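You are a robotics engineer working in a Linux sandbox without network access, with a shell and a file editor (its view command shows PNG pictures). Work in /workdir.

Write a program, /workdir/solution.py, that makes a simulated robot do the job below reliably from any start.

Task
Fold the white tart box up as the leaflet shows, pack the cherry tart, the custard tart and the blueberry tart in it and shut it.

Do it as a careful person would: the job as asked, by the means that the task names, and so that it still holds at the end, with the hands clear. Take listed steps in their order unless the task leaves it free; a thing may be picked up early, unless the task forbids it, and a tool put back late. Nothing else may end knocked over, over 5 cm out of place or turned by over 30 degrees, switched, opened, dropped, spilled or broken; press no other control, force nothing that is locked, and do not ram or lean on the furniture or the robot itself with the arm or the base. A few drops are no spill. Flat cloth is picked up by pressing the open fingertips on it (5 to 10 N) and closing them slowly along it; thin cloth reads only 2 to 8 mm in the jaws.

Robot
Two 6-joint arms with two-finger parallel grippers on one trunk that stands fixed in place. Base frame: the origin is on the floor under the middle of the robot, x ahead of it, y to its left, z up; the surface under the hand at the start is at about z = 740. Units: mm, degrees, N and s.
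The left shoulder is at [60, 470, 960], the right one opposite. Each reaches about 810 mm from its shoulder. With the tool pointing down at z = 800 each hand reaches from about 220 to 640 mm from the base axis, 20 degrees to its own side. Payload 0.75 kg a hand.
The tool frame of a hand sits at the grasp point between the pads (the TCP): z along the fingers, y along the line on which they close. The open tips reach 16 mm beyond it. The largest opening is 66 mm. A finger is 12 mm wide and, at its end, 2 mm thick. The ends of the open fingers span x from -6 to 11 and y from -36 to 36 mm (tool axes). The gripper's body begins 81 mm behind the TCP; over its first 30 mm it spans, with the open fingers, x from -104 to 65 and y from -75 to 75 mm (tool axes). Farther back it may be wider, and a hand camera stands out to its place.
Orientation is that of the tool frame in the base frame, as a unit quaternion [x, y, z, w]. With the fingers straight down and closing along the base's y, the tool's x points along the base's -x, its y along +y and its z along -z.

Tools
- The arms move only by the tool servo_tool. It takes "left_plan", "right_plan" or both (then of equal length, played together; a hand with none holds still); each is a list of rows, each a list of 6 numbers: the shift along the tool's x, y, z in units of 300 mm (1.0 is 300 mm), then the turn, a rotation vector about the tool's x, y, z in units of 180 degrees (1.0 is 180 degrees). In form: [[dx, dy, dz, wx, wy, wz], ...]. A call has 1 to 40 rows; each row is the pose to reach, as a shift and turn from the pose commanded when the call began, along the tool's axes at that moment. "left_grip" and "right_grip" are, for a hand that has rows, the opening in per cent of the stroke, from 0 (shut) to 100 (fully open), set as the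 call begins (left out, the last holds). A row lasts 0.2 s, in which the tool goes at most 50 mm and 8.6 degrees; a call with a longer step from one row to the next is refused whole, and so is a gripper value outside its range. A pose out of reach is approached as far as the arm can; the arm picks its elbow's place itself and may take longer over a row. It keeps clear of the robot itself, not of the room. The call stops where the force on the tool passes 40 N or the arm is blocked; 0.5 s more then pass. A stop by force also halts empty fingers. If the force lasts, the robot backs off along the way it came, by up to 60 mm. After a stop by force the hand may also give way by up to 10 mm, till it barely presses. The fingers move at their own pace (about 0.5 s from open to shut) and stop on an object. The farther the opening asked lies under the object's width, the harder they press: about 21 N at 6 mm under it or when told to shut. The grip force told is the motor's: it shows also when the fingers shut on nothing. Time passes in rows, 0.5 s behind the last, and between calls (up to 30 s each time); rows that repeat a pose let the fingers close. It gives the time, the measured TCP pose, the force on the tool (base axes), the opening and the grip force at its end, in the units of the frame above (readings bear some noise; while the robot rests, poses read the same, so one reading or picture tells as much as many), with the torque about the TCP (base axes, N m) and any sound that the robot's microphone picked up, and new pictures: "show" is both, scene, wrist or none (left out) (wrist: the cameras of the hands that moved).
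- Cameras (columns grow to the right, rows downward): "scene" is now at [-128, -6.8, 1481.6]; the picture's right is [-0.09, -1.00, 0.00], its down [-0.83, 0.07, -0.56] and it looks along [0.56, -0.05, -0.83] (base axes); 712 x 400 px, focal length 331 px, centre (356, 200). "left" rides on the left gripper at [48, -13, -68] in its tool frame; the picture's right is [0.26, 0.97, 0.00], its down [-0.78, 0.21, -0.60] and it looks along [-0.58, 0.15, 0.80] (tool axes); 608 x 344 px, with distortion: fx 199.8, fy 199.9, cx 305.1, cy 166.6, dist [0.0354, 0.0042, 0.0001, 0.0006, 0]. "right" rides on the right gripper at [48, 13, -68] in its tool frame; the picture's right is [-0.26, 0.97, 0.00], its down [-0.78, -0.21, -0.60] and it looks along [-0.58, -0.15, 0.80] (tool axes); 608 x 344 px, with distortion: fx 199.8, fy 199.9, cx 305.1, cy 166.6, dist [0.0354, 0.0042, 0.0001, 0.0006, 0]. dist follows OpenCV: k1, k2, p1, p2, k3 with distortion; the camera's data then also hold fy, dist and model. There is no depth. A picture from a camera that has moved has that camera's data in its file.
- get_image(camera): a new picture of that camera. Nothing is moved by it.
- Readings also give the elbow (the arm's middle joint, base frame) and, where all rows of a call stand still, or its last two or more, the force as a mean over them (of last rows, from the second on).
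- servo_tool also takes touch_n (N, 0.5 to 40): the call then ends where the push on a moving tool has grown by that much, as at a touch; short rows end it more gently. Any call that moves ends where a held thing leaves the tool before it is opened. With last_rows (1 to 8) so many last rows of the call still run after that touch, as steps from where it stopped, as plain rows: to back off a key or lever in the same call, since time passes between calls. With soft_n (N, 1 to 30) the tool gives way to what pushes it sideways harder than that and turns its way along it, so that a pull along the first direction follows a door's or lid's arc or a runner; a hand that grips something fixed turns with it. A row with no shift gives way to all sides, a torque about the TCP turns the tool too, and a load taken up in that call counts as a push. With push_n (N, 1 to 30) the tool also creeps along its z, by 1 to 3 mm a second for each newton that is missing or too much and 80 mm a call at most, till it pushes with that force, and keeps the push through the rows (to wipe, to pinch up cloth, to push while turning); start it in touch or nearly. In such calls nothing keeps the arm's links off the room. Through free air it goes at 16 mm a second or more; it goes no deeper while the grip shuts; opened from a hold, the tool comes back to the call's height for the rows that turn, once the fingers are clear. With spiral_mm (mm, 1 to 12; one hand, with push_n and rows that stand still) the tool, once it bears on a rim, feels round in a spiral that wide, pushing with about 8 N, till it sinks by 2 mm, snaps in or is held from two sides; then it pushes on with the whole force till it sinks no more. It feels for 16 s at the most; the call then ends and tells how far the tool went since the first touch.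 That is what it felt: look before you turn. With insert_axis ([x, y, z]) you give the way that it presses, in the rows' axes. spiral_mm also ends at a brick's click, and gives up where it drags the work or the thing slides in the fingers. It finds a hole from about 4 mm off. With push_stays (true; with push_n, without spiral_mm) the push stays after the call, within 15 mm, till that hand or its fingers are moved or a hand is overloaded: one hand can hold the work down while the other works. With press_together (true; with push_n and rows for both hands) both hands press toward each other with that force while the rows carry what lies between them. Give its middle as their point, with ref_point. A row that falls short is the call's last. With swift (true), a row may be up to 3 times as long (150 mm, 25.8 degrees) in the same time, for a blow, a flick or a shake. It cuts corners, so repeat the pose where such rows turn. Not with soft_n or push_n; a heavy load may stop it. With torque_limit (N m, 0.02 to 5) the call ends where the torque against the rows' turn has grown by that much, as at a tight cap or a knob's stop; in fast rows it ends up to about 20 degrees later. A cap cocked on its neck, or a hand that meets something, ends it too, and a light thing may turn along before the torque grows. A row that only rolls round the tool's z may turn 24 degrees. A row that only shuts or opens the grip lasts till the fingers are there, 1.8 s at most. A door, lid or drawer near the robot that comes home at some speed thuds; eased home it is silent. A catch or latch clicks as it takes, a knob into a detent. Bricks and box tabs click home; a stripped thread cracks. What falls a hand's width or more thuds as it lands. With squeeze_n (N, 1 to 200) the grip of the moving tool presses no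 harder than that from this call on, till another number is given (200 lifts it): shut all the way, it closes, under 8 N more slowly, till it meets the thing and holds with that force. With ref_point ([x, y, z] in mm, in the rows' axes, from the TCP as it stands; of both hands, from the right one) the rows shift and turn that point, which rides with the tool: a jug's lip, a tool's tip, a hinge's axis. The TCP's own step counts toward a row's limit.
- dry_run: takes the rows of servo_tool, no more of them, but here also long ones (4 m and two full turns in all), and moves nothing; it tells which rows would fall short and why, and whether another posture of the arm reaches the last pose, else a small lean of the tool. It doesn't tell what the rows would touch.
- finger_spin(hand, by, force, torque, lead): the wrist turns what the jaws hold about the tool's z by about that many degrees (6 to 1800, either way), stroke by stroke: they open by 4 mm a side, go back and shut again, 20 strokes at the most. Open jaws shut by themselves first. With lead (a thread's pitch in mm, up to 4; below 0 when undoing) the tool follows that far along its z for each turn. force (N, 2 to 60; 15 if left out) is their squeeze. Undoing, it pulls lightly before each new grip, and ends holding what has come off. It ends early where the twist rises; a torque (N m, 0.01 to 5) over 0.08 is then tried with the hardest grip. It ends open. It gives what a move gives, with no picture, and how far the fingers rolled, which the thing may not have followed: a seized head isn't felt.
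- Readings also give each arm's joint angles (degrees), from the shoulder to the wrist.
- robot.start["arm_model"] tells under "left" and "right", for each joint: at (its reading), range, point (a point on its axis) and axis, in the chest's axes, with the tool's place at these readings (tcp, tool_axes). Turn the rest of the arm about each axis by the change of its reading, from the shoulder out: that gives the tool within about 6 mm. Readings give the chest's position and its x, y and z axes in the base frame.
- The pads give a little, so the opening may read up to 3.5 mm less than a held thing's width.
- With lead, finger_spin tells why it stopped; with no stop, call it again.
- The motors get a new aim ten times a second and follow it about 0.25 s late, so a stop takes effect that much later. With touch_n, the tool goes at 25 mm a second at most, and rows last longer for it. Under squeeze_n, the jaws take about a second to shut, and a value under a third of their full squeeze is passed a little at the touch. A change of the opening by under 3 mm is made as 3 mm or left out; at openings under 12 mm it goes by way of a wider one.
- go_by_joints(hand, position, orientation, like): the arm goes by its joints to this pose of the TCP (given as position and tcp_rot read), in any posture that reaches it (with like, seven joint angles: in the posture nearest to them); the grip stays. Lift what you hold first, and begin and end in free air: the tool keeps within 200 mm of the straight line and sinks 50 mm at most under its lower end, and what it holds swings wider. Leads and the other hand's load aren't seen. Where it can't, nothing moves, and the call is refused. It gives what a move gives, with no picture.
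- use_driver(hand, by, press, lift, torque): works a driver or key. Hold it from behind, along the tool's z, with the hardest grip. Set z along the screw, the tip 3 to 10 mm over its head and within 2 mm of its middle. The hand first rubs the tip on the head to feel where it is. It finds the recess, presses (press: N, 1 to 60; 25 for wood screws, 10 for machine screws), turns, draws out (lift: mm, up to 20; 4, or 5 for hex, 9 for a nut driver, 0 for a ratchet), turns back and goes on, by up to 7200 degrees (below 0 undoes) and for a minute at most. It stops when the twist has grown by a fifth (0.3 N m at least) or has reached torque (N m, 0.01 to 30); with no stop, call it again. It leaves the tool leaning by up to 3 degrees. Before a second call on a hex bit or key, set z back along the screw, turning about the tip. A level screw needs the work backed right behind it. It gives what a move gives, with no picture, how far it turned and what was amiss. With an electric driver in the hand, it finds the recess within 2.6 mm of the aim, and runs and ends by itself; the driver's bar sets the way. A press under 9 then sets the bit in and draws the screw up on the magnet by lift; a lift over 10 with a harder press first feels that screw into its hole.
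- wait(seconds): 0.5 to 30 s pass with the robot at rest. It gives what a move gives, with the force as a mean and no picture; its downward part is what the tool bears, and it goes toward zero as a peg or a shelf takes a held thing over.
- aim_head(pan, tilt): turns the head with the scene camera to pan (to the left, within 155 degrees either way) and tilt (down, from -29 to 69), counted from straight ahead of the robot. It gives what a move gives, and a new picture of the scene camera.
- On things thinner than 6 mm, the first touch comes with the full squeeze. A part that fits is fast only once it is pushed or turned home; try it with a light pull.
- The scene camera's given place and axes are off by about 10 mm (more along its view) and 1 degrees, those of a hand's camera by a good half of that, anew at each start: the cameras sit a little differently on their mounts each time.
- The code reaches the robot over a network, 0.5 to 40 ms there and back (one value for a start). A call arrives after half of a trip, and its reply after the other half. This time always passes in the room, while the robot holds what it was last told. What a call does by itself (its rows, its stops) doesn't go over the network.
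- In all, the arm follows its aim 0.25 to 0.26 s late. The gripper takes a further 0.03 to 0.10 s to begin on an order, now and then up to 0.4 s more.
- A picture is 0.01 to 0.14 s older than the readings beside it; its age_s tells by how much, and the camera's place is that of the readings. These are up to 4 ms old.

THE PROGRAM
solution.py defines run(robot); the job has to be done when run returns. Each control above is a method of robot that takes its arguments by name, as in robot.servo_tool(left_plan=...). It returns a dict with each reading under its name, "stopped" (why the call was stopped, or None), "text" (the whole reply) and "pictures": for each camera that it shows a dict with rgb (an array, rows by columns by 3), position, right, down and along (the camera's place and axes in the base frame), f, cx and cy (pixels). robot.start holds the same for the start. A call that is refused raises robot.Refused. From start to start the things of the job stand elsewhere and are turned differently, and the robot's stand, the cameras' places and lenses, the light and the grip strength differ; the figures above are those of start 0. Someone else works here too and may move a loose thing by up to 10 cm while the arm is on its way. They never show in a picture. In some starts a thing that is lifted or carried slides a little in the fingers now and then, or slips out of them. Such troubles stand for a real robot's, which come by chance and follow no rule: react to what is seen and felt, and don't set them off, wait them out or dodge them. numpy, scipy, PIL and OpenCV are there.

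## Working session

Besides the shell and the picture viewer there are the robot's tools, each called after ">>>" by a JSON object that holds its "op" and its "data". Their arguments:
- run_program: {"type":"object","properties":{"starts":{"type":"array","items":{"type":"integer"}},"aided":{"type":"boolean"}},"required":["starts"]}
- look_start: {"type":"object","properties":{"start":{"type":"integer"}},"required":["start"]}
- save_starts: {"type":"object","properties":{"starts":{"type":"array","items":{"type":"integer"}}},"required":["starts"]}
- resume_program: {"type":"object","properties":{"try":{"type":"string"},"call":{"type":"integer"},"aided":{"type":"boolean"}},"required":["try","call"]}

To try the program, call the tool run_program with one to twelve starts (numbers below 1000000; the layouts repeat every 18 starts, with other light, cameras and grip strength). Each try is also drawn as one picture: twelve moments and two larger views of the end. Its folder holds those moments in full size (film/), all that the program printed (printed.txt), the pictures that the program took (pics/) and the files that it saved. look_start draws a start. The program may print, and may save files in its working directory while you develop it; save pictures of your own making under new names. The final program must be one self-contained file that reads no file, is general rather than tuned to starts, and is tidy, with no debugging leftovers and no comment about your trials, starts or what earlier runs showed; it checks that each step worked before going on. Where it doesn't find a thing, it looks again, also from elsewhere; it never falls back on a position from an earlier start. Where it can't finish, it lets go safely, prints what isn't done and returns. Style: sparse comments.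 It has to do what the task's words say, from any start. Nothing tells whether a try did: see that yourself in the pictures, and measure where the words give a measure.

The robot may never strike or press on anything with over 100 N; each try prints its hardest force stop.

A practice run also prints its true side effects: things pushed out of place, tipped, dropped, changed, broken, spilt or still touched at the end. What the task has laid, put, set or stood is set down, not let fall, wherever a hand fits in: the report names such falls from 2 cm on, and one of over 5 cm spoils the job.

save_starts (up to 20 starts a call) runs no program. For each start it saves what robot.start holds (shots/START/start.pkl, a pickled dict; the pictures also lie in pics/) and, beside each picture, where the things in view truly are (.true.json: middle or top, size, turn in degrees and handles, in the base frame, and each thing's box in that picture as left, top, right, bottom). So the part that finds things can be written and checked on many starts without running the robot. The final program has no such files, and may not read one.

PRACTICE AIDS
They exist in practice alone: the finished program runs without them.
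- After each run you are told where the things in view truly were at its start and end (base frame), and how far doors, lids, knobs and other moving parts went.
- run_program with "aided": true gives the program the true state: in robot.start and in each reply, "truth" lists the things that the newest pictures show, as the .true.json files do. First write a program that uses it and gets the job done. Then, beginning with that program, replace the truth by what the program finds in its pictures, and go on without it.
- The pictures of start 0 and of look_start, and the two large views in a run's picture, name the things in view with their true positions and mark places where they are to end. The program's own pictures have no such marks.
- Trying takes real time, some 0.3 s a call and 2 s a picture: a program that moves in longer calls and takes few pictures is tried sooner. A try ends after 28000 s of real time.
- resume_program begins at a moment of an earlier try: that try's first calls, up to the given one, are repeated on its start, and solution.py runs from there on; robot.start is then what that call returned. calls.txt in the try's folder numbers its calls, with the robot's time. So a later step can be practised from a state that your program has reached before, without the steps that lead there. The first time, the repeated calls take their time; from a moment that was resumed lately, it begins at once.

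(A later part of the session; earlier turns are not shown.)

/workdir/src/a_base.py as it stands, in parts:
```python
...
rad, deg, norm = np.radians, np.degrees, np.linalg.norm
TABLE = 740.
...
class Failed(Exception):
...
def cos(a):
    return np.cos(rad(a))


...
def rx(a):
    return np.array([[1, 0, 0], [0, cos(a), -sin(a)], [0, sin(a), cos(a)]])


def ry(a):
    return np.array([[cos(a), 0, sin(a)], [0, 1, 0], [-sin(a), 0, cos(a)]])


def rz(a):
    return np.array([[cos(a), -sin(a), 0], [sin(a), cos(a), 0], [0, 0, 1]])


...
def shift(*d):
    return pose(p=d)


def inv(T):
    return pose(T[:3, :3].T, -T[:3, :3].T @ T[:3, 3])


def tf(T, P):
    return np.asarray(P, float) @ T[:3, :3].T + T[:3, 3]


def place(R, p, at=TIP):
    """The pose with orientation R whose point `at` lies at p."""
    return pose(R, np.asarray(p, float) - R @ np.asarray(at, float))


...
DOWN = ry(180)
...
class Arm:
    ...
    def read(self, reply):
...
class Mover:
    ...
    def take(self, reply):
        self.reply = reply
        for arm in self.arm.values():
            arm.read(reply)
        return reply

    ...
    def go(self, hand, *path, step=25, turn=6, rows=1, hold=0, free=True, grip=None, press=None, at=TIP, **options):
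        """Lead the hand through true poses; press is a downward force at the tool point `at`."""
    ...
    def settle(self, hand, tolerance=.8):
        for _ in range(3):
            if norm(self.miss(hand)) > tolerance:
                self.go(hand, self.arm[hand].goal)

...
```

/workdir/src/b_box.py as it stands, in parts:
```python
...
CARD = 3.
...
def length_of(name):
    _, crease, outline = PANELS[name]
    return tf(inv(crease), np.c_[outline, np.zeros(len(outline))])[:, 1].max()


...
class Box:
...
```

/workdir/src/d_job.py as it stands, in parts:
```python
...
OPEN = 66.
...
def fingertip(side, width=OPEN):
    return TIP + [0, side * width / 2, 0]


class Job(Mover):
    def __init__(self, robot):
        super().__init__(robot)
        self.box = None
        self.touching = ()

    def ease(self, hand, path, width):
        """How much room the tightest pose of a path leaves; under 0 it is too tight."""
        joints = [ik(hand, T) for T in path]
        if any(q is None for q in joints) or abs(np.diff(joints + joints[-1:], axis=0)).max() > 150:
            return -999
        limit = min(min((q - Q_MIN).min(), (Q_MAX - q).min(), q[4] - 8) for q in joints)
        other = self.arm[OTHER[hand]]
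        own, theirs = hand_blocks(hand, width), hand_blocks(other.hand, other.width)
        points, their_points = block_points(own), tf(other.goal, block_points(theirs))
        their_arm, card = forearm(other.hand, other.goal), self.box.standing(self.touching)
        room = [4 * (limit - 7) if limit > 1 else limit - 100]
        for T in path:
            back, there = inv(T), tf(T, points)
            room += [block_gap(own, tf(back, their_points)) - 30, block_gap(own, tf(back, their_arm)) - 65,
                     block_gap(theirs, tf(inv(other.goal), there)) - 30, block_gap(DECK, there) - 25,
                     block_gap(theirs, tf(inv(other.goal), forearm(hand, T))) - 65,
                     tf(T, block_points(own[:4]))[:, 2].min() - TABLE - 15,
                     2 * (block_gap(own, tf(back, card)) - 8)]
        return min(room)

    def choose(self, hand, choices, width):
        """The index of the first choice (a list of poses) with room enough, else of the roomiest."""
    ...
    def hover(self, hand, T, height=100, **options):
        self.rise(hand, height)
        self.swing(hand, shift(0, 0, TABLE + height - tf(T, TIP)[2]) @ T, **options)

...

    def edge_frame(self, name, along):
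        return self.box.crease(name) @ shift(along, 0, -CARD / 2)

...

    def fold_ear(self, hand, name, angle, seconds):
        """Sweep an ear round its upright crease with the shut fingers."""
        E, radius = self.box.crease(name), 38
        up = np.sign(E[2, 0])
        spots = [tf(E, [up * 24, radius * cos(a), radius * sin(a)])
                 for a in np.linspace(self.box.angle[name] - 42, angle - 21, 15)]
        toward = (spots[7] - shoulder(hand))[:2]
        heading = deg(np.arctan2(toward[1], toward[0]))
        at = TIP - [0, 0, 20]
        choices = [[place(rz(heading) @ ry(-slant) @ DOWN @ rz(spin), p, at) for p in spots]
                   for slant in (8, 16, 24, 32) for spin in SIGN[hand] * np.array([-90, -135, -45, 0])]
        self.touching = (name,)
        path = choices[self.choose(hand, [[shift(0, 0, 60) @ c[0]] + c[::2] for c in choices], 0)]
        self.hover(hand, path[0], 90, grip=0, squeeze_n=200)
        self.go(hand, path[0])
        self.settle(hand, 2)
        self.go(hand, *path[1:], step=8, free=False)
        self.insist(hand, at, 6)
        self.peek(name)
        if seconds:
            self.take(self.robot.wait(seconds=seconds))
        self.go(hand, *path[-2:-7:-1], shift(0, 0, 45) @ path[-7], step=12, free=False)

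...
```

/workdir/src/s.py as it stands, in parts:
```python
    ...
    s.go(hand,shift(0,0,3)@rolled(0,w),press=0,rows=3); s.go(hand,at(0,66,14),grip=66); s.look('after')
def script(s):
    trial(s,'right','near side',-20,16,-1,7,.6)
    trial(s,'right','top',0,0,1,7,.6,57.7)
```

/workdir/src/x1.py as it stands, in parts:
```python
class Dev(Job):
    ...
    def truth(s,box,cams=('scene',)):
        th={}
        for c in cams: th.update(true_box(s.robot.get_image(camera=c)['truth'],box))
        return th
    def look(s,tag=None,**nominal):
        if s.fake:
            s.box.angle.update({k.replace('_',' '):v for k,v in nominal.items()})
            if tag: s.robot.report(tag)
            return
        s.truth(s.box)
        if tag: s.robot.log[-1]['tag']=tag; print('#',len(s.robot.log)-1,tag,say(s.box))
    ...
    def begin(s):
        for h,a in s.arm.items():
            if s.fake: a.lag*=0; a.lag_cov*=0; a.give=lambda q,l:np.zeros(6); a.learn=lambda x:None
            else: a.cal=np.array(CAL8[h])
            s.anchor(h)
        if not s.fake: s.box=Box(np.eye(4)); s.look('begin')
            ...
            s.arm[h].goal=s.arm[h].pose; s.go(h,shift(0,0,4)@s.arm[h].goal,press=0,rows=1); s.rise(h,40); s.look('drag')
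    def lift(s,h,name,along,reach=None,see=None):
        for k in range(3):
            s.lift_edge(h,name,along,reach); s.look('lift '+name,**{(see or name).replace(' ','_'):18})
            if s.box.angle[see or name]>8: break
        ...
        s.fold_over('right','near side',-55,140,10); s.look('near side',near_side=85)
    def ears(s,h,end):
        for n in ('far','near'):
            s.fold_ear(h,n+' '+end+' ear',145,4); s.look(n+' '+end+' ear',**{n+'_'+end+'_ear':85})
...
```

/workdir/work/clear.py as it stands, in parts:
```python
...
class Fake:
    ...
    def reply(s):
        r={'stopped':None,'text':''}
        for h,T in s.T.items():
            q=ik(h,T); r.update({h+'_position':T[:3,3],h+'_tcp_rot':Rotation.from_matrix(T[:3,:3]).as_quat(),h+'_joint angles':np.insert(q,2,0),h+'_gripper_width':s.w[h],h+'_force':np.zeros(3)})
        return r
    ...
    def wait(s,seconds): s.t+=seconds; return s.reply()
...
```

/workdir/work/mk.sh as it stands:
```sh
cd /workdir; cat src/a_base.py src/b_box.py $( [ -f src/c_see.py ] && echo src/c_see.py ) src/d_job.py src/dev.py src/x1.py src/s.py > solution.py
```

```bash
cd /workdir; ls runs; ls runs/025*; cat runs/025*/printed.txt | head -50; cat work/fake.py work/tr.py work/zoom.py work/show.py
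```

```text
002_start1
003_start4
004_start9
005_start8
006_start8
007_start8
008_start8
009_start8
010_start8
011_start8
012_start8
013_start8
014_start8
015_start8
016_start8
017_start8
018_start8
019_start8
020_start8
021_start8
022_start8
023_start8
024_start8
025_start8
calls.txt
film
film.png
log.pkl
pics
printed.txt
solution.py
# 3 begin (393.2 30.4 -78.8) fs=16
9 over [-0.3 56.6  4.4] [-0.4 -9.3  8.9] 66.0 0.0 [-0.9 -0.1 -2.3] blank [0. 0. 0.] 0.0 0.0
11 press [ 0.1 56.8  0.7] [-0.1 -9.   4.9] 66.0 0.0 [-2.7 -6.1 28.8] blank [0. 0. 0.] 0.0 0.0
13 load [-0.1 56.9  0.7] [-2.3 -8.4  3.9] 65.4 0.1 [ 1.6  2.4 19.4] blank [0. 0. 0.] 0.0 0.0
15 squeeze [ 0.4 56.5  0.5] [-1.1 -5.2  3. ] 61.8 5.3 [-4.7 -7.  32.7] blank [0.7 2.5 0. ] 0.0 0.0
17 roll-1 [-1.3 54.5  2.9] [-1.4 -4.9  3.1] 59.4 5.1 [-3.9 -7.3 31.9] blank [0.7 2.5 0. ] 1.2 0.0
19 roll1 [-1.6 54.1  4.9] [-1.6 -5.2  3.3] 59.4 4.8 [-4.1 -5.2 31.1] blank [0.7 2.5 0. ] 3.3 0.0
21 roll8 [-2.7 35.3  8.6] [-2.8 -3.3  3.2] 39.0 1.7 [ 4.1  4.3 23.4] blank [0.  3.9 0. ] 0.2 0.0
# 24 after (383.0 24.6 -79.9) fs=16
29 over [-0.2 62.   4.7] [-0.1 -3.3  9.3] 65.4 0.1 [ 0.2  0.6 -1.8] blank [-0. -0.  0.] 0.0 0.0
31 press [ 0.3 62.2 -1.4] [ 0.4 -3.1  2.8] 65.4 0.1 [-2.  -2.  21.6] blank [-0. -0.  0.] 0.0 0.0
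33 load [ 0.5 62.1 -1.5] [ 0.8 -2.9  2.1] 65.1 0.0 [ 1.   1.7 26. ] blank [-0. -0.  0.] 0.0 0.0
35 squeeze [ 0.3 61.5 -1.8] [0.5 2.1 1.2] 59.4 7.2 [-3.5 -5.6 30.6] blank [0.  0.2 0. ] 0.0 0.0
37 roll-1 [ 0.3 55.7  0.8] [0.6 2.3 1.5] 53.4 8.2 [-1.6 -2.5 29.9] blank [0.  0.2 0. ] 0.1 0.1
39 roll1 [ 0.6 54.9  2.5] [0.8 2.1 1.4] 52.8 6.2 [-3.3 -4.1 28.5] blank [0.  0.2 0. ] 0.1 1.6
41 roll8 [ 0.6 54.2  8.8] [0.8 2.1 1.7] 52.5 5.8 [-1.8 -3.2 27.3] blank [0.  0.2 0. ] 0.8 7.9
# 44 after (382.9 23.4 -80.0) fs=16
import sys,subprocess
subprocess.run(['bash','work/mk.sh']); exec(open('solution.py').read()); exec(open('work/clear.py').read())
a=[float(x) for x in sys.argv[1:]] or [425,35,-76]
r=Fake(); j=Dev(r); j.fake=True; j.box=Box(flat_pose(*a)); r.job=j; j.begin(); script(j)
# trace: python3 work/tr.py run hand i0 i1 [x y yaw] [crease]
import sys,glob,pickle
exec(open('src/a_base.py').read()); exec(open('src/b_box.py').read()); exec(open('src/dev.py').read())
d=sorted(glob.glob('runs/*'))[-1] if sys.argv[1]=='-' else glob.glob('runs/%s*'%sys.argv[1])[0]
L=pickle.load(open(d+'/log.pkl','rb')); h=sys.argv[2]; i0,i1=int(sys.argv[3]),int(sys.argv[4]); cr=sys.argv[5].replace('_',' ') if len(sys.argv)>5 else None
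box=Box(np.eye(4)); a=Arm(h)
for i,r in enumerate(L[:i1+1]):
    if r.get('truth'): true_box(r['truth'],box)
    if i<i0 or h+'_position' not in r or r['call']=='get_image': continue
    a.cal=r['cal'][h]; a.read(r); E=box.base if cr is None else box.crease(cr)@shift(0,0,-1.5); T=inv(E)@a.pose; w=a.width
    print(i,r['call'][:5],tf(T,TIP+[0,w/2,0]),tf(T,TIP-[0,w/2,0]),'z',T[:3,2]*100,'F',(E[:3,:3].T@a.force).round(),'w',w,r[h+'_finger_force'],'q',a.q.round())
import sys,pickle,cv2,numpy as np,glob
d=sorted(glob.glob('runs/*'))[-1] if sys.argv[1]=='-' else glob.glob('runs/%s*'%sys.argv[1])[0]
L=pickle.load(open(d+'/log.pkl','rb')); c=sys.argv[2]; x0,y0,x1,y1=map(int,sys.argv[3].split(',')); sc=float(sys.argv[4])
idx=[int(i) for i in sys.argv[5].split(',')] if len(sys.argv)>5 else [i for i,r in enumerate(L) if 'tag' in r and c in r.get('pictures',{})]
ims=[cv2.resize(L[i]['pictures'][c]['rgb'][y0:y1,x0:x1,::-1],None,fx=sc,fy=sc,interpolation=cv2.INTER_CUBIC if sc>1 else cv2.INTER_AREA) for i in idx]
for i,im in zip(idx,ims): cv2.putText(im,'%d %s'%(i,L[i].get('tag','')),(4,14),0,.5,(0,0,255),1)
n=max(1,int(1300/ims[0].shape[1])); ims+=[ims[0]*0]*(-len(ims)%n)
cv2.imwrite('work/a.png',np.vstack([np.hstack(ims[j:j+n]) for j in range(0,len(ims),n)]))
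import sys,pickle,cv2,numpy as np,glob
d=sorted(glob.glob('runs/*'))[-1] if sys.argv[1]=='-' else sys.argv[1]
L=pickle.load(open(d+'/log.pkl','rb')); cams=sys.argv[2].split(','); sc=float(sys.argv[3]) if len(sys.argv)>3 else .66
sel=[int(a) for a in sys.argv[4].split(',')] if len(sys.argv)>4 else None
ims=[]
for i,r in enumerate(L):
    if 'tag' not in r or (sel and i not in sel): continue
    for c in cams:
        p=r.get('pictures',{}).get(c)
        if p is None: continue
        im=p['rgb'][:,:,::-1]
        if c!='scene' and p['down'][2]>0: im=im[::-1,::-1]
        if c=='scene': im=im[90:290,130:484]
        im=cv2.resize(np.ascontiguousarray(im),(int(608*sc),int(344*sc)),interpolation=cv2.INTER_AREA if c!='scene' else cv2.INTER_CUBIC)
        cv2.putText(im,f"{i} {r['tag']}",(5,16),0,.5,(0,0,255),2); ims.append(im)
n=max(1,int(1250/(608*sc))); ims+=[ims[0]*0]*(-len(ims)%n)
cv2.imwrite('work/a.png',np.vstack([np.hstack(ims[j:j+n]) for j in range(0,len(ims),n)]))
```

View /workdir/start0/pics/000_scene.png

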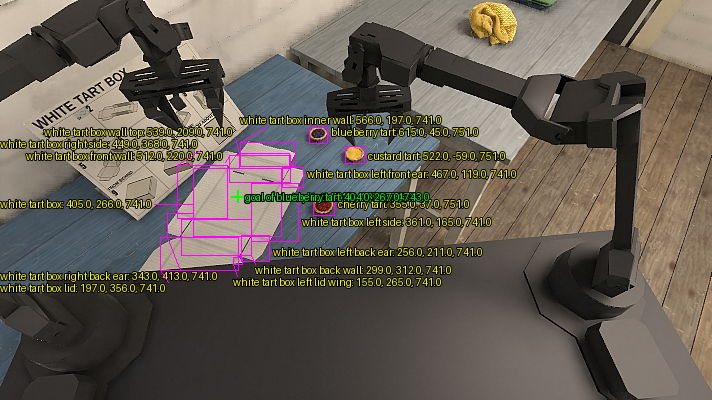

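```bash
cd /workdir; cat work/clear.py; python3 - <<'EOF'
import re
s=open('src/d_job.py').read()
a=s.index("    def edge_frame"); b=s.index("    def fold_ear")
new='''    def stance(self, hand, name, spots, inset, rolls):
        """How the hand stands at a crease, its closing line across it and one fingertip `inset` behind it:
        where along it, which finger is the outer one, and how far it leans along it for the sake of reach."""
        options = [Stance(self.box, name, along, flip, lean, inset)
                   for lean in (0, 6, -6, 12, -12) for along in spots for flip in (1, -1)]
        choices = [[s.pose(0, OPEN, 90)] + [s.pose(roll, width) for roll, width in rolls] for s in options]
        return options[self.choose(hand, choices, OPEN)]

    def stand(self, hand, stance, roll, force):
        """Set the open fingers down astride a crease."""
        self.hover(hand, stance.pose(roll, OPEN), 90, grip=OPEN, squeeze_n=200)
        self.look()
        self.go(hand, stance.pose(roll, OPEN, 30), stance.pose(roll, OPEN, 9), step=10)
        self.settle(hand)
        self.go(hand, stance.pose(roll, OPEN, 3.5), press=force, rows=4, at=stance.at(OPEN * .6))

    def step_off(self, hand, stance, roll):
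        arm = self.arm[hand]
        self.go(hand, stance.pose(roll, arm.width, 6), press=0, rows=2)
        self.go(hand, stance.pose(roll, OPEN, 14), grip=OPEN, rows=3, free=False)
        self.go(hand, stance.pose(roll, OPEN, 30), stance.pose(0, OPEN, 80))

    def lift_edge(self, hand, name, spots, reach, angle):
        """Raise a panel off the table: one fingertip pins the card behind the crease, the other presses on the
        panel's edge from outside and lifts it as the hand rolls."""
        arm = self.arm[hand]
        self.touching = (name, 'inner')
        stance = self.stance(hand, name, spots, 62 - reach, [(-4, OPEN), (angle / 2, 60), (angle, 60)])
        self.stand(hand, stance, -4, 11)
        level = stance.settle_on(arm.pose, arm.width)
        self.go(hand, stance.pose(level, OPEN), press=20, at=stance.at(OPEN * .7), rows=3)
        self.go(hand, stance.pose(level, 61), press=20, at=stance.at(OPEN * .85), grip=0, squeeze_n=7, rows=2, hold=2)
        self.trace(hand, stance, 'squeeze')
        for roll in level + np.array([.4, .8, 1.3, 2, 3.5, 7]):
            self.go(hand, stance.pose(roll, arm.width - 1), press=20, at=stance.at(arm.width), rows=2)
            self.trace(hand, stance, 'roll %.1f' % roll)
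            if arm.width < 45:
                break
        width = arm.width
        for roll in np.linspace(roll, angle, 4)[1:]:
            if arm.width < max(45, width - 9):
                break
            self.go(hand, stance.pose(roll, arm.width), turn=3, press=20, at=stance.at(arm.width))
            self.trace(hand, stance, 'roll %.1f' % roll)
        self.step_off(hand, stance, stance.roll_of(arm.pose))

    def fold_over(self, hand, name, spots, angle, seconds):
        """Fold a raised panel: one fingertip pins the card behind the crease, the other closes on the panel and
        stands it up, and the hand rolls over with it."""
        arm, reach = self.arm[hand], length_of(name)
        inset = min(22, OPEN - 5 - reach * cos(self.box.angle[name]))
        last = min(angle - 90, 49)
        self.touching = (name,)
        stance = self.stance(hand, name, spots, inset, [(0, OPEN), (last / 2, 30), (last, 16)])
        self.stand(hand, stance, 0, 16)
        stance.settle_on(arm.pose, arm.width)

        def close(roll, widths):
            for width in widths:
                self.go(hand, stance.pose(roll, width), press=16, at=stance.at(width), grip=width, squeeze_n=14, rows=2)
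                self.trace(hand, stance, 'close %.0f' % width)
                if arm.width > width + 6:
                    return False
            return True

        if close(0, np.linspace(OPEN, inset + 12, 7)[1:]):
            self.go(hand, stance.pose(last, arm.width), turn=4, press=16, at=stance.at(arm.width))
            self.trace(hand, stance, 'rolled')
            close(last, np.linspace(inset + 12, max(12, inset * cos(last) + 2), 4)[1:])
            if angle > last + 92:
                self.go(hand, stance.pose(last, 9), press=16, at=stance.at(9), grip=0, squeeze_n=18, rows=2, hold=3)
                self.trace(hand, stance, 'shut')
            if seconds:
                self.take(self.robot.wait(seconds=seconds))
                self.trace(hand, stance, 'held')
            self.go(hand, stance.pose(last, 6, 6), press=0, rows=2)
            self.go(hand, stance.pose(last, 30, 8), grip=30, rows=2, free=False)
            self.go(hand, stance.pose(10, 30, 12), free=False)
            self.go(hand, stance.pose(0, 50, 20), stance.pose(0, 50, 80), grip=50)
        else:
            self.go(hand, stance.pose(45, arm.width), turn=4, press=16, at=stance.at(arm.width))
            self.trace(hand, stance, 'jam rolled')
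            self.step_off(hand, stance, 45)

'''
s=s[:a]+new+s[b:]
s=s.replace('''class Job(Mover):''','''class Stance:
    """Poses of a hand that rolls about its inner fingertip, which stands just behind a crease."""

    def __init__(self, box, name, along, flip, lean, inset):
        self.box, self.name, self.flip = box, name, flip
        self.foot = np.array([along, -inset, 0.])
        self.R = ry(lean) @ DOWN @ rz(90 - 90 * flip)
        self.floor = CARD

    def frame(self):
        return self.box.crease(self.name) @ shift(0, 0, -CARD / 2)

    def at(self, width):
        return fingertip(-self.flip, width)

    def pose(self, roll, width, height=CARD):
        return self.frame() @ place(rx(roll) @ self.R, self.foot + [0, 0, height + self.floor - CARD], self.at(width))

    def roll_of(self, T):
        return deg(np.arcsin(self.flip * T[2, 1]))

    def settle_on(self, T, width):
        """Take the place where the fingertip has come to stand; gives the hand's roll there."""
        p = tf(inv(self.frame()) @ T, self.at(width))
        self.foot[:2], self.floor = p[:2], p[2]
        return self.roll_of(T)


class Job(Mover):''')
s=s.replace("- TABLE - 15,","- TABLE - 5,")
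open('src/d_job.py','w').write(s)
x=open('src/x1.py').read()
a=x.index("    def lift(s"); b=x.index("    def ears")
x=x[:a]+'''    quiet=False
    def trace(s,h,st,tag):
        if s.fake or s.quiet: return
        arm=s.arm[h]; b=Box(s.box.base); b.angle=dict(s.box.angle); s.truth(b); s.robot.log[-1]['tag']=tag; E=st.frame(); E2=b.base@inv(s.box.base)@E; T=inv(E2)@arm.pose
        print('   ',len(s.robot.log)-1,tag,'out',tf(T,fingertip(st.flip,arm.width))[1:],'in',tf(T,st.at(arm.width))[1:],'roll %.1f w%.1f f%.0f'%(st.roll_of(arm.pose),arm.width,s.reply[h+'_finger_force']),'Fz%.0f'%arm.force[2],'dy%.1f'%tf(inv(E),E2[:3,3])[1],'ang %.0f'%b.angle[st.name if st.name!='top' else 'inner'])
    def lift(s,h,name,spots,reach=None,see=None,angle=56):
        for k in range(3):
            s.lift_edge(h,name,spots,reach or length_of(name),angle); s.look('lift '+name,**{(see or name).replace(' ','_'):32})
            if s.box.angle[see or name]>8: return
        raise Failed(name)
    def crease(s,h,name,spots,angle,seconds,want):
        s.lift(h,name,spots)
        for k in range(3):
            s.fold_over(h,name,spots,angle,seconds); s.look('fold '+name,**{name.replace(' ','_'):want+4})
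            if s.box.angle[name]>=want: return
        raise Failed(name)
    def sides(s):
        s.crease('left','far side',(-65,-45),139,10,80)
        s.crease('left','near side',(65,45,25),139,10,80)
'''+x[b:]
open('src/x1.py','w').write(x)
open('src/s.py','w').write('''def script(s):
    s.sides()
    if s.fake:
        s.crease('left','far wing',(0,30),152,10,88)
        s.crease('left','near wing',(-30,0),152,10,88)
        s.crease('left','flap',(0,30,-30),105,0,50)
''')
EOF
python3 work/fake.py 410 35 -76; python3 work/fake.py 425 35 -76; cat runs/024*/calls.txt | sed -n 38,44p | cut -c1-150
```

```text
# offline clearance checks with a perfect fake robot
from scipy.spatial import ConvexHull
def boxv(x,y,z): return np.array([[a,b,c] for a in x for b in y for c in z],float)
def parts(h,w):
    out={}
    for s in (1,-1):
        v=np.vstack([boxv((-2,7),(w/2,w/2+2),[15.5]),boxv((-30,27),(w/2,w/2+26),[-52]),boxv((-30,17),(w/2,w/2+26),[-78])]); out['finger%+d'%s]=v*[1,s,1]
    out['rail']=boxv((-37,17),(-75,75),(-78,-108)); out['body']=boxv((-40,30),(-35,35),(-108,-215))
    y=13*SIGN[h]; out['cam']=boxv((17,65),(y-22,y+22),(-66,-110)); out['lump']=boxv((-118,-37),(-25,25),(-95,-145))
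    return out
def edgepts(v,n=6):
    H=ConvexHull(v); E={tuple(sorted((s[i],s[j]))) for s in H.simplices for i in range(3) for j in range(i)}
    return np.vstack([v[a]+(v[b]-v[a])*t for a,b in E for t in np.linspace(0,1,n)])
_c={}
def shape(h,w):
    k=(h,round(w))
    if k not in _c: _c[k]={n:(np.unique(ConvexHull(v).equations.round(6),axis=0),edgepts(v)) for n,v in parts(h,w).items()}
    return _c[k]
def dist(eq,P): return (P@eq[:,:3].T+eq[:,3]).max(1).min()
PP={n:np.vstack([np.c_[a+(b-a)*np.linspace(0,1,int(norm(b-a)/4)+2)[:,None],np.full(int(norm(b-a)/4)+2,1.5)] for a,b in zip(p[2],np.roll(p[2],-1,0))]) for n,p in PANELS.items()}
def armpts(h,T):
    q=ik(h,T); _,P,_=chain(h,q); return P[2]+(P[3]-P[2])*np.linspace(0,1,10)[:,None]
class Fake:
    class Refused(Exception): pass
    def __init__(s):
        s.T={'left':pose(DOWN,[348,231,1072]),'right':pose(DOWN,[345,-172,995])}; s.w={h:66. for h in SIGN}; s.start=s.reply(); s.job=None; s.worst={}; s.t=0
    def reply(s):
        r={'stopped':None,'text':''}
        for h,T in s.T.items():
            q=ik(h,T); r.update({h+'_position':T[:3,3],h+'_tcp_rot':Rotation.from_matrix(T[:3,:3]).as_quat(),h+'_joint angles':np.insert(q,2,0),h+'_gripper_width':s.w[h],h+'_force':np.zeros(3)})
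        return r
    def note(s,k,v,what):
        if v<s.worst.get(k,(1e9,))[0]: s.worst[k]=(v,what)
    def check(s,h):
        T=s.T[h]; o=OTHER[h]; q=ik(h,T); m=np.minimum(q-Q_MIN,Q_MAX-q); s.note('joint',m.min(),'%s J%d'%(h[0],m.argmin()+1)); s.note('J5',q[4],h[0])
        if abs(q-s.q).max()>25: s.note('jump',-abs(q-s.q).max(),h[0])
        s.q=q; A=shape(h,s.w[h]); Bs=shape(o,s.w[o]); D=inv(T)@s.T[o]; fo=tf(inv(T),armpts(o,s.T[o])); fh=armpts(h,T)
        Po=np.vstack([p for _,p in Bs.values()])
        for n,(eq,p) in A.items():
            s.note('hands',dist(eq,tf(D,Po)),n); s.note('hands',dist(eq,fo)-32,n+'/arm'); W=tf(T,p)
            s.note('deck',np.maximum(W[:,0]-185,W[:,2]-833).min(),h[0]+' '+n)
            if 'finger' not in n: s.note('table',W[:,2].min()-TABLE,h[0]+' '+n)
        for n,(eq,p) in Bs.items(): s.note('hands',dist(eq,tf(inv(s.T[o]),fh))-32,'arm/'+n)
        if s.job:
            for pn,F in s.job.box.frames().items():
                if pn in s.job.touching or tf(F,PP[pn])[:,2].max()<TABLE+5: continue
                P=tf(inv(T)@F,PP[pn])
                for n,(eq,p) in A.items(): s.note('box',dist(eq,P)-1.5,'%s %s/%s'%(h[0],n,pn))
    def report(s,tag):
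        print('%-22s t=%3d'%(tag,s.t),' | '.join('%s %.0f %s'%(k,v,w) for k,(v,w) in s.worst.items() if v<{'joint':12,'J5':20,'hands':40,'deck':25,'table':25,'box':12,'jump':0}[k])); s.worst={}
    def go_by_joints(s,hand,position,orientation,like): s.T[hand]=pose(Rotation.from_quat(orientation).as_matrix(),position); return s.reply()
    def wait(s,seconds): s.t+=seconds; return s.reply()
    def servo_tool(s,**kw):
        for h in SIGN:
            if h+'_plan' in kw:
                if h+'_grip' in kw: s.w[h]=kw[h+'_grip']*.66 if kw[h+'_grip']>0 or 'squeeze_n' not in kw or kw['squeeze_n']>100 else s.w[h]-4
                T0=s.T[h]; s.q=ik(h,T0); s.t+=.5+.2*len(kw[h+'_plan'])
                for row in kw[h+'_plan']:
                    s.T[h]=T0@pose(rotv(np.array(row[3:])*180),np.array(row[:3])*300); s.check(h)
        return s.reply()
lift far side          t= 25 joint 10 l J2 | table 19 l rail
fold far side          t= 56 table 13 l rail | box 7 l finger+1/far back ear
lift near side         t= 80 joint 9 l J2 | deck 24 l rail | table 16 l rail
fold near side         t=116 joint 8 l J2 | table 13 l rail | box 4 l finger+1/near back ear
lift far wing          t=145 table 19 l rail
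fold far wing          t=178 table 12 l rail
lift near wing         t=202 deck 3 l rail | table 14 l rail | box 8 l rail/far wing
fold near wing         t=235 deck 14 l rail | table 5 l rail | box -1 l rail/far wing
lift flap              t=260 table 19 l rail
fold flap              t=279 
lift far side          t= 25 joint 12 l J2 | table 18 l rail
fold far side          t= 56 joint 11 l J2 | table 13 l rail | box 7 l finger+1/far back ear
lift near side         t= 85 joint 9 l J6 | table 17 l rail
fold near side         t=116 joint 10 l J2 | table 6 l rail | box 12 l rail/far side
lift far wing          t=145 table 19 l rail
fold far wing          t=178 table 12 l rail
lift near wing         t=201 deck 18 l rail | table 14 l rail | box 8 l rail/far wing
fold near wing         t=234 deck 22 l rail | table 5 l rail | box 1 l rail/far wing
lift flap              t=260 table 19 l rail
fold flap              t=278 
38 31.7 s get_image
39 32.4 s servo_tool
40 33.3 s servo_tool
41 33.3 s get_image
42 34.5 s servo_tool
43 36.7 s servo_tool
44 38.1 s servo_tool
```

>>> {"op": "resume_program", "data": {"try": "024_start8", "call": 41, "aided": true}}

```text
start 8: the program crashed; ended at 60 s after 33 calls; force stops 0; side effects: none; picture: runs/026_start8/film.png
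truly, at the start (base frame, mm): white tart box middle [397.0, 5.0, 741.0], turned -4.0 degrees; cherry tart middle [278.0, -252.0, 751.0], turned 103.0 degrees; white tart box inside top [397.0, 6.0, 743.0], turned -4.0 degrees; custard tart middle [487.0, -296.0, 751.0], turned 114.0 degrees; blueberry tart middle [589.0, -265.0, 751.0], turned 117.0 degrees; white tart box left side middle [286.0, 12.0, 741.0], turned to -0.0 degrees (shut 90.0, open 0.0); white tart box left back ear middle [294.0, 127.0, 741.0], turned to 0.0 degrees (shut 90.0, open 0.0); white tart box left front ear middle [279.0, -103.0, 741.0], turned to -0.0 degrees (shut 90.0, open 0.0); white tart box back wall middle [404.0, 120.0, 741.0], turned to -0.0 degrees (shut 90.0, open 0.0); white tart box inner wall middle [385.0, -170.0, 741.0], turned to -0.0 degrees (shut 90.0, open 0.0); white tart box front wall middle [389.0, -111.0, 741.0], turned to -0.0 degrees (shut 90.0, open 0.0); white tart box wall top middle [387.0, -141.0, 741.0], turned to -0.0 degrees (shut 90.0, open 0.0); white tart box left lid wing middle [312.0, 240.0, 741.0], turned to 0.0 degrees (shut 90.0, open 0.0); white tart box right side middle [507.0, -3.0, 741.0], turned to -0.0 degrees (shut 90.0, open 0.0); white tart box lid middle [411.0, 230.0, 741.0], turned to 0.0 degrees (shut 90.0, open 0.0); white tart box right back ear middle [514.0, 112.0, 741.0], turned to 0.0 degrees (shut 90.0, open 0.0)
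truly, at the end (base frame, mm): white tart box middle [391.0, 31.0, 742.0], turned 11.0 degrees; cherry tart middle [278.0, -252.0, 751.0], turned 103.0 degrees; white tart box inside top [390.0, 32.0, 743.0], turned 11.0 degrees; custard tart middle [487.0, -296.0, 751.0], turned 114.0 degrees; blueberry tart middle [589.0, -265.0, 751.0], turned 117.0 degrees; white tart box right back ear middle [474.0, 164.0, 753.0], turned to 0.0 degrees (shut 90.0, open 0.0); white tart box right side middle [497.0, 51.0, 753.0], turned to 25.3 degrees (shut 90.0, open 0.0); white tart box back wall middle [368.0, 144.0, 741.0], turned to -0.0 degrees (shut 90.0, open 0.0); white tart box right lid wing middle [444.0, 275.0, 742.0], turned to 0.1 degrees (shut 90.0, open 0.0); white tart box right front ear middle [519.0, -61.0, 753.0], turned to 0.0 degrees (shut 90.0, open 0.0); white tart box lid middle [347.0, 253.0, 741.0], turned to 0.0 degrees (shut 90.0, open 0.0); white tart box front wall middle [413.0, -83.0, 742.0], turned to 0.0 degrees (shut 90.0, open 0.0); white tart box left back ear middle [260.0, 122.0, 742.0], turned to 0.0 degrees (shut 90.0, open 0.0); white tart box left side middle [282.0, 9.0, 742.0], turned to 0.0 degrees (shut 90.0, open 0.0); white tart box wall top middle [419.0, -112.0, 742.0], turned to 0.0 degrees (shut 90.0, open 0.0); white tart box left lid wing middle [248.0, 236.0, 742.0], turned to 0.0 degrees (shut 90.0, open 0.0)
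truly, parts that move: white tart box left side turns from 90 (shut) to 0 (open) degrees: -0 at the start, -0 to -0 on the way, 0 at the end; white tart box left back ear turns from 90 (shut) to 0 (open) degrees: 0 at the start, 0 to 0 on the way, 0 at the end; white tart box left front ear turns from 90 (shut) to 0 (open) degrees: -0 at the start, -0 to -0 on the way, -0 at the end; white tart box back wall turns from 90 (shut) to 0 (open) degrees: -0 at the start, -0 to 0.1 on the way, -0 at the end; white tart box inner wall turns from 90 (shut) to 0 (open) degrees: -0 at the start, -0 to -0 on the way, -0 at the end; white tart box front wall turns from 90 (shut) to 0 (open) degrees: -0 at the start, -0 to -0 on the way, 0 at the end; white tart box wall top turns from 90 (shut) to 0 (open) degrees: -0 at the start, -0 to -0 on the way, 0 at the end; white tart box left lid wing turns from 90 (shut) to 0 (open) degrees: 0 at the start, 0 to 0 on the way, 0 at the end
 dy0.9 ang 0
    16 roll -3.5 out [53.4 -1.7] in [-3.8  1. ] roll -2.6 w57.3 f7 Fz16 dy0.1 ang 0
    18 roll -3.1 out [53.4 -1.5] in [-3.8  0.9] roll -2.4 w57.3 f7 Fz17 dy-0.0 ang 0
    20 roll -2.6 out [53.4 -0.8] in [-3.8  1. ] roll -1.8 w57.3 f7 Fz18 dy-0.1 ang 1
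    22 roll -1.9 out [53.6 -0.3] in [-3.7  1.1] roll -1.4 w57.3 f6 Fz18 dy-0.3 ang 2
    24 roll -0.4 out [53.4  0.9] in [-3.9  0.8] roll 0.1 w57.3 f7 Fz18 dy-0.3 ang 3
    26 roll 3.1 out [53.4  4.3] in [-3.5  0.8] roll 3.5 w57.0 f6 Fz16 dy-0.8 ang 7
    28 roll 20.7 out [48.7 20.9] in [-3.7  1. ] roll 20.8 w56.1 f8 Fz20 dy-0.9 ang 26
    30 roll 38.4 out [39.7 34.1] in [-2.3  1.2] roll 38.0 w53.4 f6 Fz18 dy-1.4 ang 43
    32 roll 56.0 out [29.1 42.3] in [1.2 1.8] roll 55.4 w49.2 f5 Fz22 dy-2.5 ang 57
  NOTE 33 ['stopped in row 2 (left hand): the held thing left the tool; the commanded pose is now the measured one'] stopped in row 2 (left hand): the held thing left the tool; the commanded pose is now the measured one
Traceback (most recent call last):
  File "solution.py", line 787, in run
    try: j.begin(); script(j)
                    ~~~~~~^^^
  File "solution.py", line 790, in script
    s.sides()
    ~~~~~~~^^
  File "solution.py", line 780, in sides
    s.crease('left','far side',(-65,-45),139,10,80)
    ~~~~~~~~^^^^^^^^^^^^^^^^^^^^^^^^^^^^^^^^^^^^^^^
  File "solution.py", line 774, in crease
    s.lift(h,name,spots)
    ~~~~~~^^^^^^^^^^^^^^
  File "solution.py", line 770, in lift
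    s.lift_edge(h,name,spots,reach or length_of(name),angle); s.look('lift '+name,**{(see or name).replace(' ','_'):32})
    ~~~~~~~~~~~^^^^^^^^^^^^^^^^^^^^^^^^^^^^^^^^^^^^^^^^^^^^^
  File "solution.py", line 593, in lift_edge
    self.step_off(hand, stance, stance.roll_of(arm.pose))
    ~~~~~~~~~~~~~^^^^^^^^^^^^^^^^^^^^^^^^^^^^^^^^^^^^^^^^
  File "solution.py", line 567, in step_off
    self.go(hand, stance.pose(roll, arm.width, 6), press=0, rows=2)
    ~~~~~~~^^^^^^^^^^^^^^^^^^^^^^^^^^^^^^^^^^^^^^^^^^^^^^^^^^^^^^^^
  File "solution.py", line 285, in go
    raise Stopped('the %s hand was stopped (%s)' % (hand, reply['stopped'] or 'out of reach'))
<run_path>.Stopped: the left hand was stopped (stopped in row 2 (left hand): the held thing left the tool; the commanded pose is now the measured one)
```

```bash
cd /workdir; python3 - <<'EOF'
s=open('src/d_job.py').read()
s=s.replace('''        arm = self.arm[hand]
        self.go(hand, stance.pose(roll, arm.width, 6), press=0, rows=2)
        self.go(hand, stance.pose(roll, OPEN, 14), grip=OPEN, rows=3, free=False)
''','''        self.go(hand, stance.pose(roll, OPEN, 7), grip=OPEN, press=0, rows=3)
''')
s=s.replace('''            self.go(hand, stance.pose(last, 6, 6), press=0, rows=2)
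            self.go(hand, stance.pose(last, 30, 8), grip=30, rows=2, free=False)
''','''            self.go(hand, stance.pose(last, 30, 8), grip=30, press=0, rows=3)
''')
open('src/d_job.py','w').write(s)
x=open('src/x1.py').read()
x=x.replace('''    try: j.begin(); script(j)
''','''    try: j.begin(); script(j)
    except Failed as e: print('FAILED',e)
''')
open('src/x1.py','w').write(x)
EOF
bash work/mk.sh
```

```text
(no output)
```

>>> {"op": "resume_program", "data": {"try": "024_start8", "call": 41, "aided": true}}

```text
start 8: the program ran to its end; ended at 156 s after 131 calls; force stops 0; side effects: none; picture: runs/027_start8/film.png
truly, at the start (base frame, mm): white tart box middle [397.0, 5.0, 741.0], turned -4.0 degrees; cherry tart middle [278.0, -252.0, 751.0], turned 103.0 degrees; white tart box inside top [397.0, 6.0, 743.0], turned -4.0 degrees; custard tart middle [487.0, -296.0, 751.0], turned 114.0 degrees; blueberry tart middle [589.0, -265.0, 751.0], turned 117.0 degrees; white tart box left side middle [286.0, 12.0, 741.0], turned to -0.0 degrees (shut 90.0, open 0.0); white tart box left back ear middle [294.0, 127.0, 741.0], turned to 0.0 degrees (shut 90.0, open 0.0); white tart box left front ear middle [279.0, -103.0, 741.0], turned to -0.0 degrees (shut 90.0, open 0.0); white tart box back wall middle [404.0, 120.0, 741.0], turned to -0.0 degrees (shut 90.0, open 0.0); white tart box inner wall middle [385.0, -170.0, 741.0], turned to -0.0 degrees (shut 90.0, open 0.0); white tart box front wall middle [389.0, -111.0, 741.0], turned to -0.0 degrees (shut 90.0, open 0.0); white tart box wall top middle [387.0, -141.0, 741.0], turned to -0.0 degrees (shut 90.0, open 0.0); white tart box left lid wing middle [312.0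, 240.0, 741.0], turned to 0.0 degrees (shut 90.0, open 0.0); white tart box right side middle [507.0, -3.0, 741.0], turned to -0.0 degrees (shut 90.0, open 0.0); white tart box lid middle [411.0, 230.0, 741.0], turned to 0.0 degrees (shut 90.0, open 0.0); white tart box right back ear middle [514.0, 112.0, 741.0], turned to 0.0 degrees (shut 90.0, open 0.0)
truly, at the end (base frame, mm): white tart box middle [357.0, 29.0, 742.0], turned 9.0 degrees; cherry tart middle [278.0, -252.0, 751.0], turned 103.0 degrees; white tart box inside top [356.0, 31.0, 743.0], turned 9.0 degrees; custard tart middle [487.0, -296.0, 751.0], turned 114.0 degrees; blueberry tart middle [589.0, -265.0, 751.0], turned 117.0 degrees; white tart box right side middle [443.0, 43.0, 768.0], turned to 81.8 degrees (shut 90.0, open 0.0); white tart box right back ear middle [426.0, 156.0, 768.0], turned to -0.5 degrees (shut 90.0, open 0.0); white tart box back wall middle [339.0, 144.0, 742.0], turned to -0.0 degrees (shut 90.0, open 0.0); white tart box right front ear middle [461.0, -71.0, 768.0], turned to -0.5 degrees (shut 90.0, open 0.0); white tart box front wall middle [374.0, -85.0, 742.0], turned to 0.4 degrees (shut 90.0, open 0.0); white tart box right lid wing middle [421.0, 272.0, 742.0], turned to 0.2 degrees (shut 90.0, open 0.0); white tart box lid middle [323.0, 253.0, 741.0], turned to -0.0 degrees (shut 90.0, open 0.0); white tart box wall top middle [378.0, -115.0, 742.0], turned to -0.1 degrees (shut 90.0, open 0.0); white tart box left side middle [247.0, 13.0, 742.0], turned to 0.2 degrees (shut 90.0, open 0.0); white tart box left back ear middle [230.0, 127.0, 742.0], turned to 0.4 degrees (shut 90.0, open 0.0); white tart box inner wall middle [383.0, -144.0, 742.0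], turned to -0.1 degrees (shut 90.0, open 0.0)
truly, parts that move: white tart box left side turns from 90 (shut) to 0 (open) degrees: -0 at the start, -0 to 0.2 on the way, 0.2 at the end; white tart box left back ear turns from 90 (shut) to 0 (open) degrees: 0 at the start, 0 to 0.4 on the way, 0.4 at the end; white tart box left front ear turns from 90 (shut) to 0 (open) degrees: -0 at the start, -0 to -0 on the way, -0 at the end; white tart box back wall turns from 90 (shut) to 0 (open) degrees: -0 at the start, -0.2 to 0.1 on the way, -0 at the end; white tart box inner wall turns from 90 (shut) to 0 (open) degrees: -0 at the start, -0.2 to -0 on the way, -0.1 at the end; white tart box front wall turns from 90 (shut) to 0 (open) degrees: -0 at the start, -0 to 0.5 on the way, 0.4 at the end; white tart box wall top turns from 90 (shut) to 0 (open) degrees: -0 at the start, -0.3 to -0 on the way, -0.1 at the end; white tart box left lid wing turns from 90 (shut) to 0 (open) degrees: 0 at the start, 0 to 0 on the way, 0 at the end
8 Fz17 dy0.9 ang 5
    52 roll -0.3 out [53.2  1.2] in [-5.3  0.9] roll 0.2 w58.5 f8 Fz18 dy0.9 ang 7
    54 roll 3.2 out [53.3  4.6] in [-5.1  1.1] roll 3.5 w58.5 f7 Fz17 dy0.5 ang 10
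    56 roll 20.8 out [48.3 21.3] in [-5.3  1.1] roll 20.6 w57.3 f9 Fz19 dy0.1 ang 30
    58 roll 38.4 out [38.5 35. ] in [-4.2  1.5] roll 38.1 w54.3 f6 Fz18 dy0.0 ang 48
    60 roll 56.0 out [28.6 42.4] in [0.9 1.7] roll 55.8 w49.2 f8 Fz22 dy-1.1 ang 62
# 63 lift far side (383.0 32.1 -79.8) fs=27
    73 close 59 out [46.4  1.4] in [-15.1   0.9] roll 0.4 w61.5 f7 Fz13 dy0.1 ang 29
    75 close 53 out [45.   1.5] in [-10.5   0.8] roll 0.7 w55.5 f9 Fz14 dy-1.4 ang 31
    77 close 46 out [41.4  1.2] in [-6.   0.8] roll 0.4 w47.4 f6 Fz14 dy-4.0 ang 38
    79 close 39 out [36.1  1.2] in [-3.5  0.7] roll 0.7 w39.6 f3 Fz13 dy-4.9 ang 46
    81 close 32 out [30.1  1.2] in [-2.6  0.8] roll 0.6 w32.7 f2 Fz14 dy-5.3 ang 54
    83 close 26 out [23.6  1.2] in [-2.5  1. ] roll 0.6 w26.1 f3 Fz13 dy-5.3 ang 62
    85 rolled out [11.7 18.4] in [-3.8  0.9] roll 48.5 w23.4 f0 Fz26 dy-6.9 ang 110
    87 close 21 out [ 8.9 15.5] in [-3.6  1. ] roll 49.1 w19.2 f0 Fz25 dy-6.9 ang 116
    89 close 17 out [ 5.2 11.4] in [-4.   0.7] roll 49.1 w14.1 f0 Fz28 dy-6.8 ang 121
    91 close 12 out [2.8 8.6] in [-3.8  0.9] roll 49.1 w10.2 f0 Fz26 dy-6.6 ang 126
    93 held out [2.6 8.2] in [-3.7  0.9] roll 49.2 w9.6 f0 Fz27 dy-6.8 ang 126
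# 97 fold far side (366.8 29.2 -80.7) fs=75
    107 close 61 out [39.4  1.1] in [-22.1   1. ] roll 0.2 w61.5 f0 Fz14 dy0.0 ang 75
    109 close 55 out [32.8  1.1] in [-22.1   0.8] roll 0.3 w54.9 f0 Fz13 dy0.1 ang 75
    111 close 50 out [28.8  1.1] in [-21.9   0.9] roll 0.2 w50.7 f0 Fz14 dy0.3 ang 75
    113 close 45 out [21.2  1.1] in [-22.3   1. ] roll 0.2 w43.5 f0 Fz16 dy1.0 ang 75
    115 close 39 out [17.4  1.1] in [-21.9   1. ] roll 0.2 w39.3 f0 Fz14 dy1.2 ang 74
    117 close 34 out [12.  1.] in [-21.9   1. ] roll 0.1 w33.9 f0 Fz16 dy1.3 ang 74
    119 rolled out [-1.9 25. ] in [-23.2   1. ] roll 48.4 w32.1 f0 Fz22 dy1.1 ang 116
    121 close 28 out [-5.6 20.5] in [-22.7   1.2] roll 48.6 w25.8 f0 Fz23 dy0.7 ang 123
    123 close 22 out [-10.2  16. ] in [-23.2   1.1] roll 48.9 w19.8 f0 Fz24 dy1.2 ang 130
    125 close 16 out [-12.7  13. ] in [-23.1   1. ] roll 48.9 w15.9 f0 Fz25 dy1.2 ang 137
    127 held out [-13.3  12.6] in [-23.3   1.1] roll 49.1 w15.3 f0 Fz26 dy1.4 ang 138
# 131 fold far side (356.7 29.5 -81.3) fs=82
FAILED the left hand finds no room for its work
```

```bash
cd /workdir; head -22 runs/027*/printed.txt; python3 work/tr.py - left 3 22 far_side
```

```text
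# 3 begin (395.8 29.3 -80.1) 
    14 squeeze out [53.5 -1.9] in [-6.1  0.8] roll -2.6 w59.7 f7 Fz19 dy1.4 ang 0
    16 roll -3.3 out [53.7 -1.9] in [-6.   0.8] roll -2.5 w59.7 f6 Fz20 dy1.2 ang 0
    18 roll -2.9 out [53.8 -1.3] in [-5.9  0.8] roll -1.9 w59.7 f6 Fz18 dy1.1 ang 1
    20 roll -2.4 out [53.8 -1. ] in [-5.9  0.8] roll -1.7 w59.7 f6 Fz18 dy1.2 ang 1
    22 roll -1.7 out [53.7  0.2] in [-6.   1.1] roll -0.8 w59.7 f6 Fz17 dy1.1 ang 2
    24 roll -0.2 out [53.2  1.8] in [-6.2  1.1] roll 0.6 w59.4 f6 Fz18 dy1.1 ang 4
    26 roll 3.3 out [53.3  4.9] in [-6.  1.] roll 3.8 w59.4 f6 Fz18 dy1.1 ang 7
    28 roll 20.9 out [33.6 15.9] in [-6.   1.1] roll 20.4 w42.3 f0 Fz20 dy1.4 ang 3
# 31 lift far side (393.8 31.5 -79.5) fs=3
    42 squeeze out [53.4 -2. ] in [-5.3  0.8] roll -2.7 w58.8 f8 Fz18 dy1.3 ang 3
    44 roll -3.4 out [53.5 -1.7] in [-5.2  0.9] roll -2.6 w58.8 f8 Fz18 dy1.0 ang 4
    46 roll -3.0 out [53.2 -1.3] in [-5.3  1. ] roll -2.3 w58.5 f8 Fz17 dy1.0 ang 4
    48 roll -2.5 out [53.4 -0.8] in [-5.1  1. ] roll -1.8 w58.5 f8 Fz18 dy0.9 ang 4
    50 roll -1.8 out [53.4 -0.1] in [-5.1  1. ] roll -1.1 w58.5 f8 Fz17 dy0.9 ang 5
    52 roll -0.3 out [53.2  1.2] in [-5.3  0.9] roll 0.2 w58.5 f8 Fz18 dy0.9 ang 7
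    54 roll 3.2 out [53.3  4.6] in [-5.1  1.1] roll 3.5 w58.5 f7 Fz17 dy0.5 ang 10
    56 roll 20.8 out [48.3 21.3] in [-5.3  1.1] roll 20.6 w57.3 f9 Fz19 dy0.1 ang 30
    58 roll 38.4 out [38.5 35. ] in [-4.2  1.5] roll 38.1 w54.3 f6 Fz18 dy0.0 ang 48
    60 roll 56.0 out [28.6 42.4] in [0.9 1.7] roll 55.8 w49.2 f8 Fz22 dy-1.1 ang 62
# 63 lift far side (383.0 32.1 -79.8) fs=27
    73 close 59 out [46.4  1.4] in [-15.1   0.9] roll 0.4 w61.5 f7 Fz13 dy0.1 ang 29
4 servo [-150.8   44.    81. ] [-109.6   15.5   80.4] z [ -3.6  -3.3 -99.9] F [ 0. -0. -3.] w 50.1 0.0 q [34. 42. 68.  3. 72. 10.]
5 servo [-65.5  55.5  80.9] [-65.9 -10.3  86.2] z [ -1.   -8.  -99.7] F [-5. -4.  0.] w 66.0 0.1 q [ 38.  53.  47.   7.  83. -42.]
7 servo [-66.8  54.6   0.2] [-67.  -11.2   5.2] z [ -0.7  -7.6 -99.7] F [0. 0. 1.] w 66.0 0.1 q [ 38.  59.  51.   7.  73. -42.]
8 servo [-63.4  57.7   7.8] [-63.2  -8.2  12.5] z [  0.2  -7.1 -99.7] F [-0. -1. -1.] w 66.0 0.1 q [ 38.  59.  50.   7.  74. -42.]
9 servo [-65.5  57.4   3. ] [-65.4  -8.5   7.5] z [ -0.1  -6.8 -99.8] F [ 3.  2. -2.] w 66.0 0.0 q [ 38.  59.  51.   6.  73. -42.]
10 servo [-64.9  58.4   7.3] [-65.   -7.4  11.8] z [ -0.3  -6.9 -99.8] F [-1. -1. -1.] w 66.0 0.0 q [ 38.  59.  50.   6.  74. -42.]
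11 servo [-66.   57.2  -2. ] [-65.9  -8.    2.2] z [ -0.4  -6.4 -99.8] F [-4. -5. 18.] w 65.4 0.1 q [ 38.  59.  51.   6.  72. -42.]
12 servo [-66.2  57.4  -2. ] [-66.7  -8.    1.2] z [ -0.9  -4.9 -99.9] F [ 2. -0. 21.] w 65.4 0.0 q [ 38.  59.  52.   5.  71. -42.]
13 servo [-66.6  53.5  -1.9] [-67.1  -6.1   0.8] z [ -0.4  -4.6 -99.9] F [ 6.  6. 19.] w 59.7 6.9 q [ 38.  59.  53.   5.  70. -42.]
15 servo [-66.5  53.7  -1.9] [-66.9  -6.    0.8] z [ -0.2  -4.4 -99.9] F [ 4.  5. 20.] w 59.7 6.0 q [ 38.  58.  53.   5.  70. -42.]
17 servo [-66.4  53.8  -1.3] [-66.8  -5.9   0.8] z [  0.5  -3.4 -99.9] F [ 8.  6. 18.] w 59.7 6.1 q [ 38.  58.  54.   5.  69. -41.]
19 servo [-66.3  53.8  -1. ] [-66.8  -5.9   0.8] z [   0.4   -3.  -100. ] F [ 7.  6. 18.] w 59.7 5.8 q [ 38.  58.  55.   5.  68. -41.]
21 servo [-66.3  53.7   0.2] [-66.8  -6.    1.1] z [  -0.3   -1.4 -100. ] F [ 6.  6. 17.] w 59.7 6.1 q [ 39.  57.  55.   4.  68. -41.]
```

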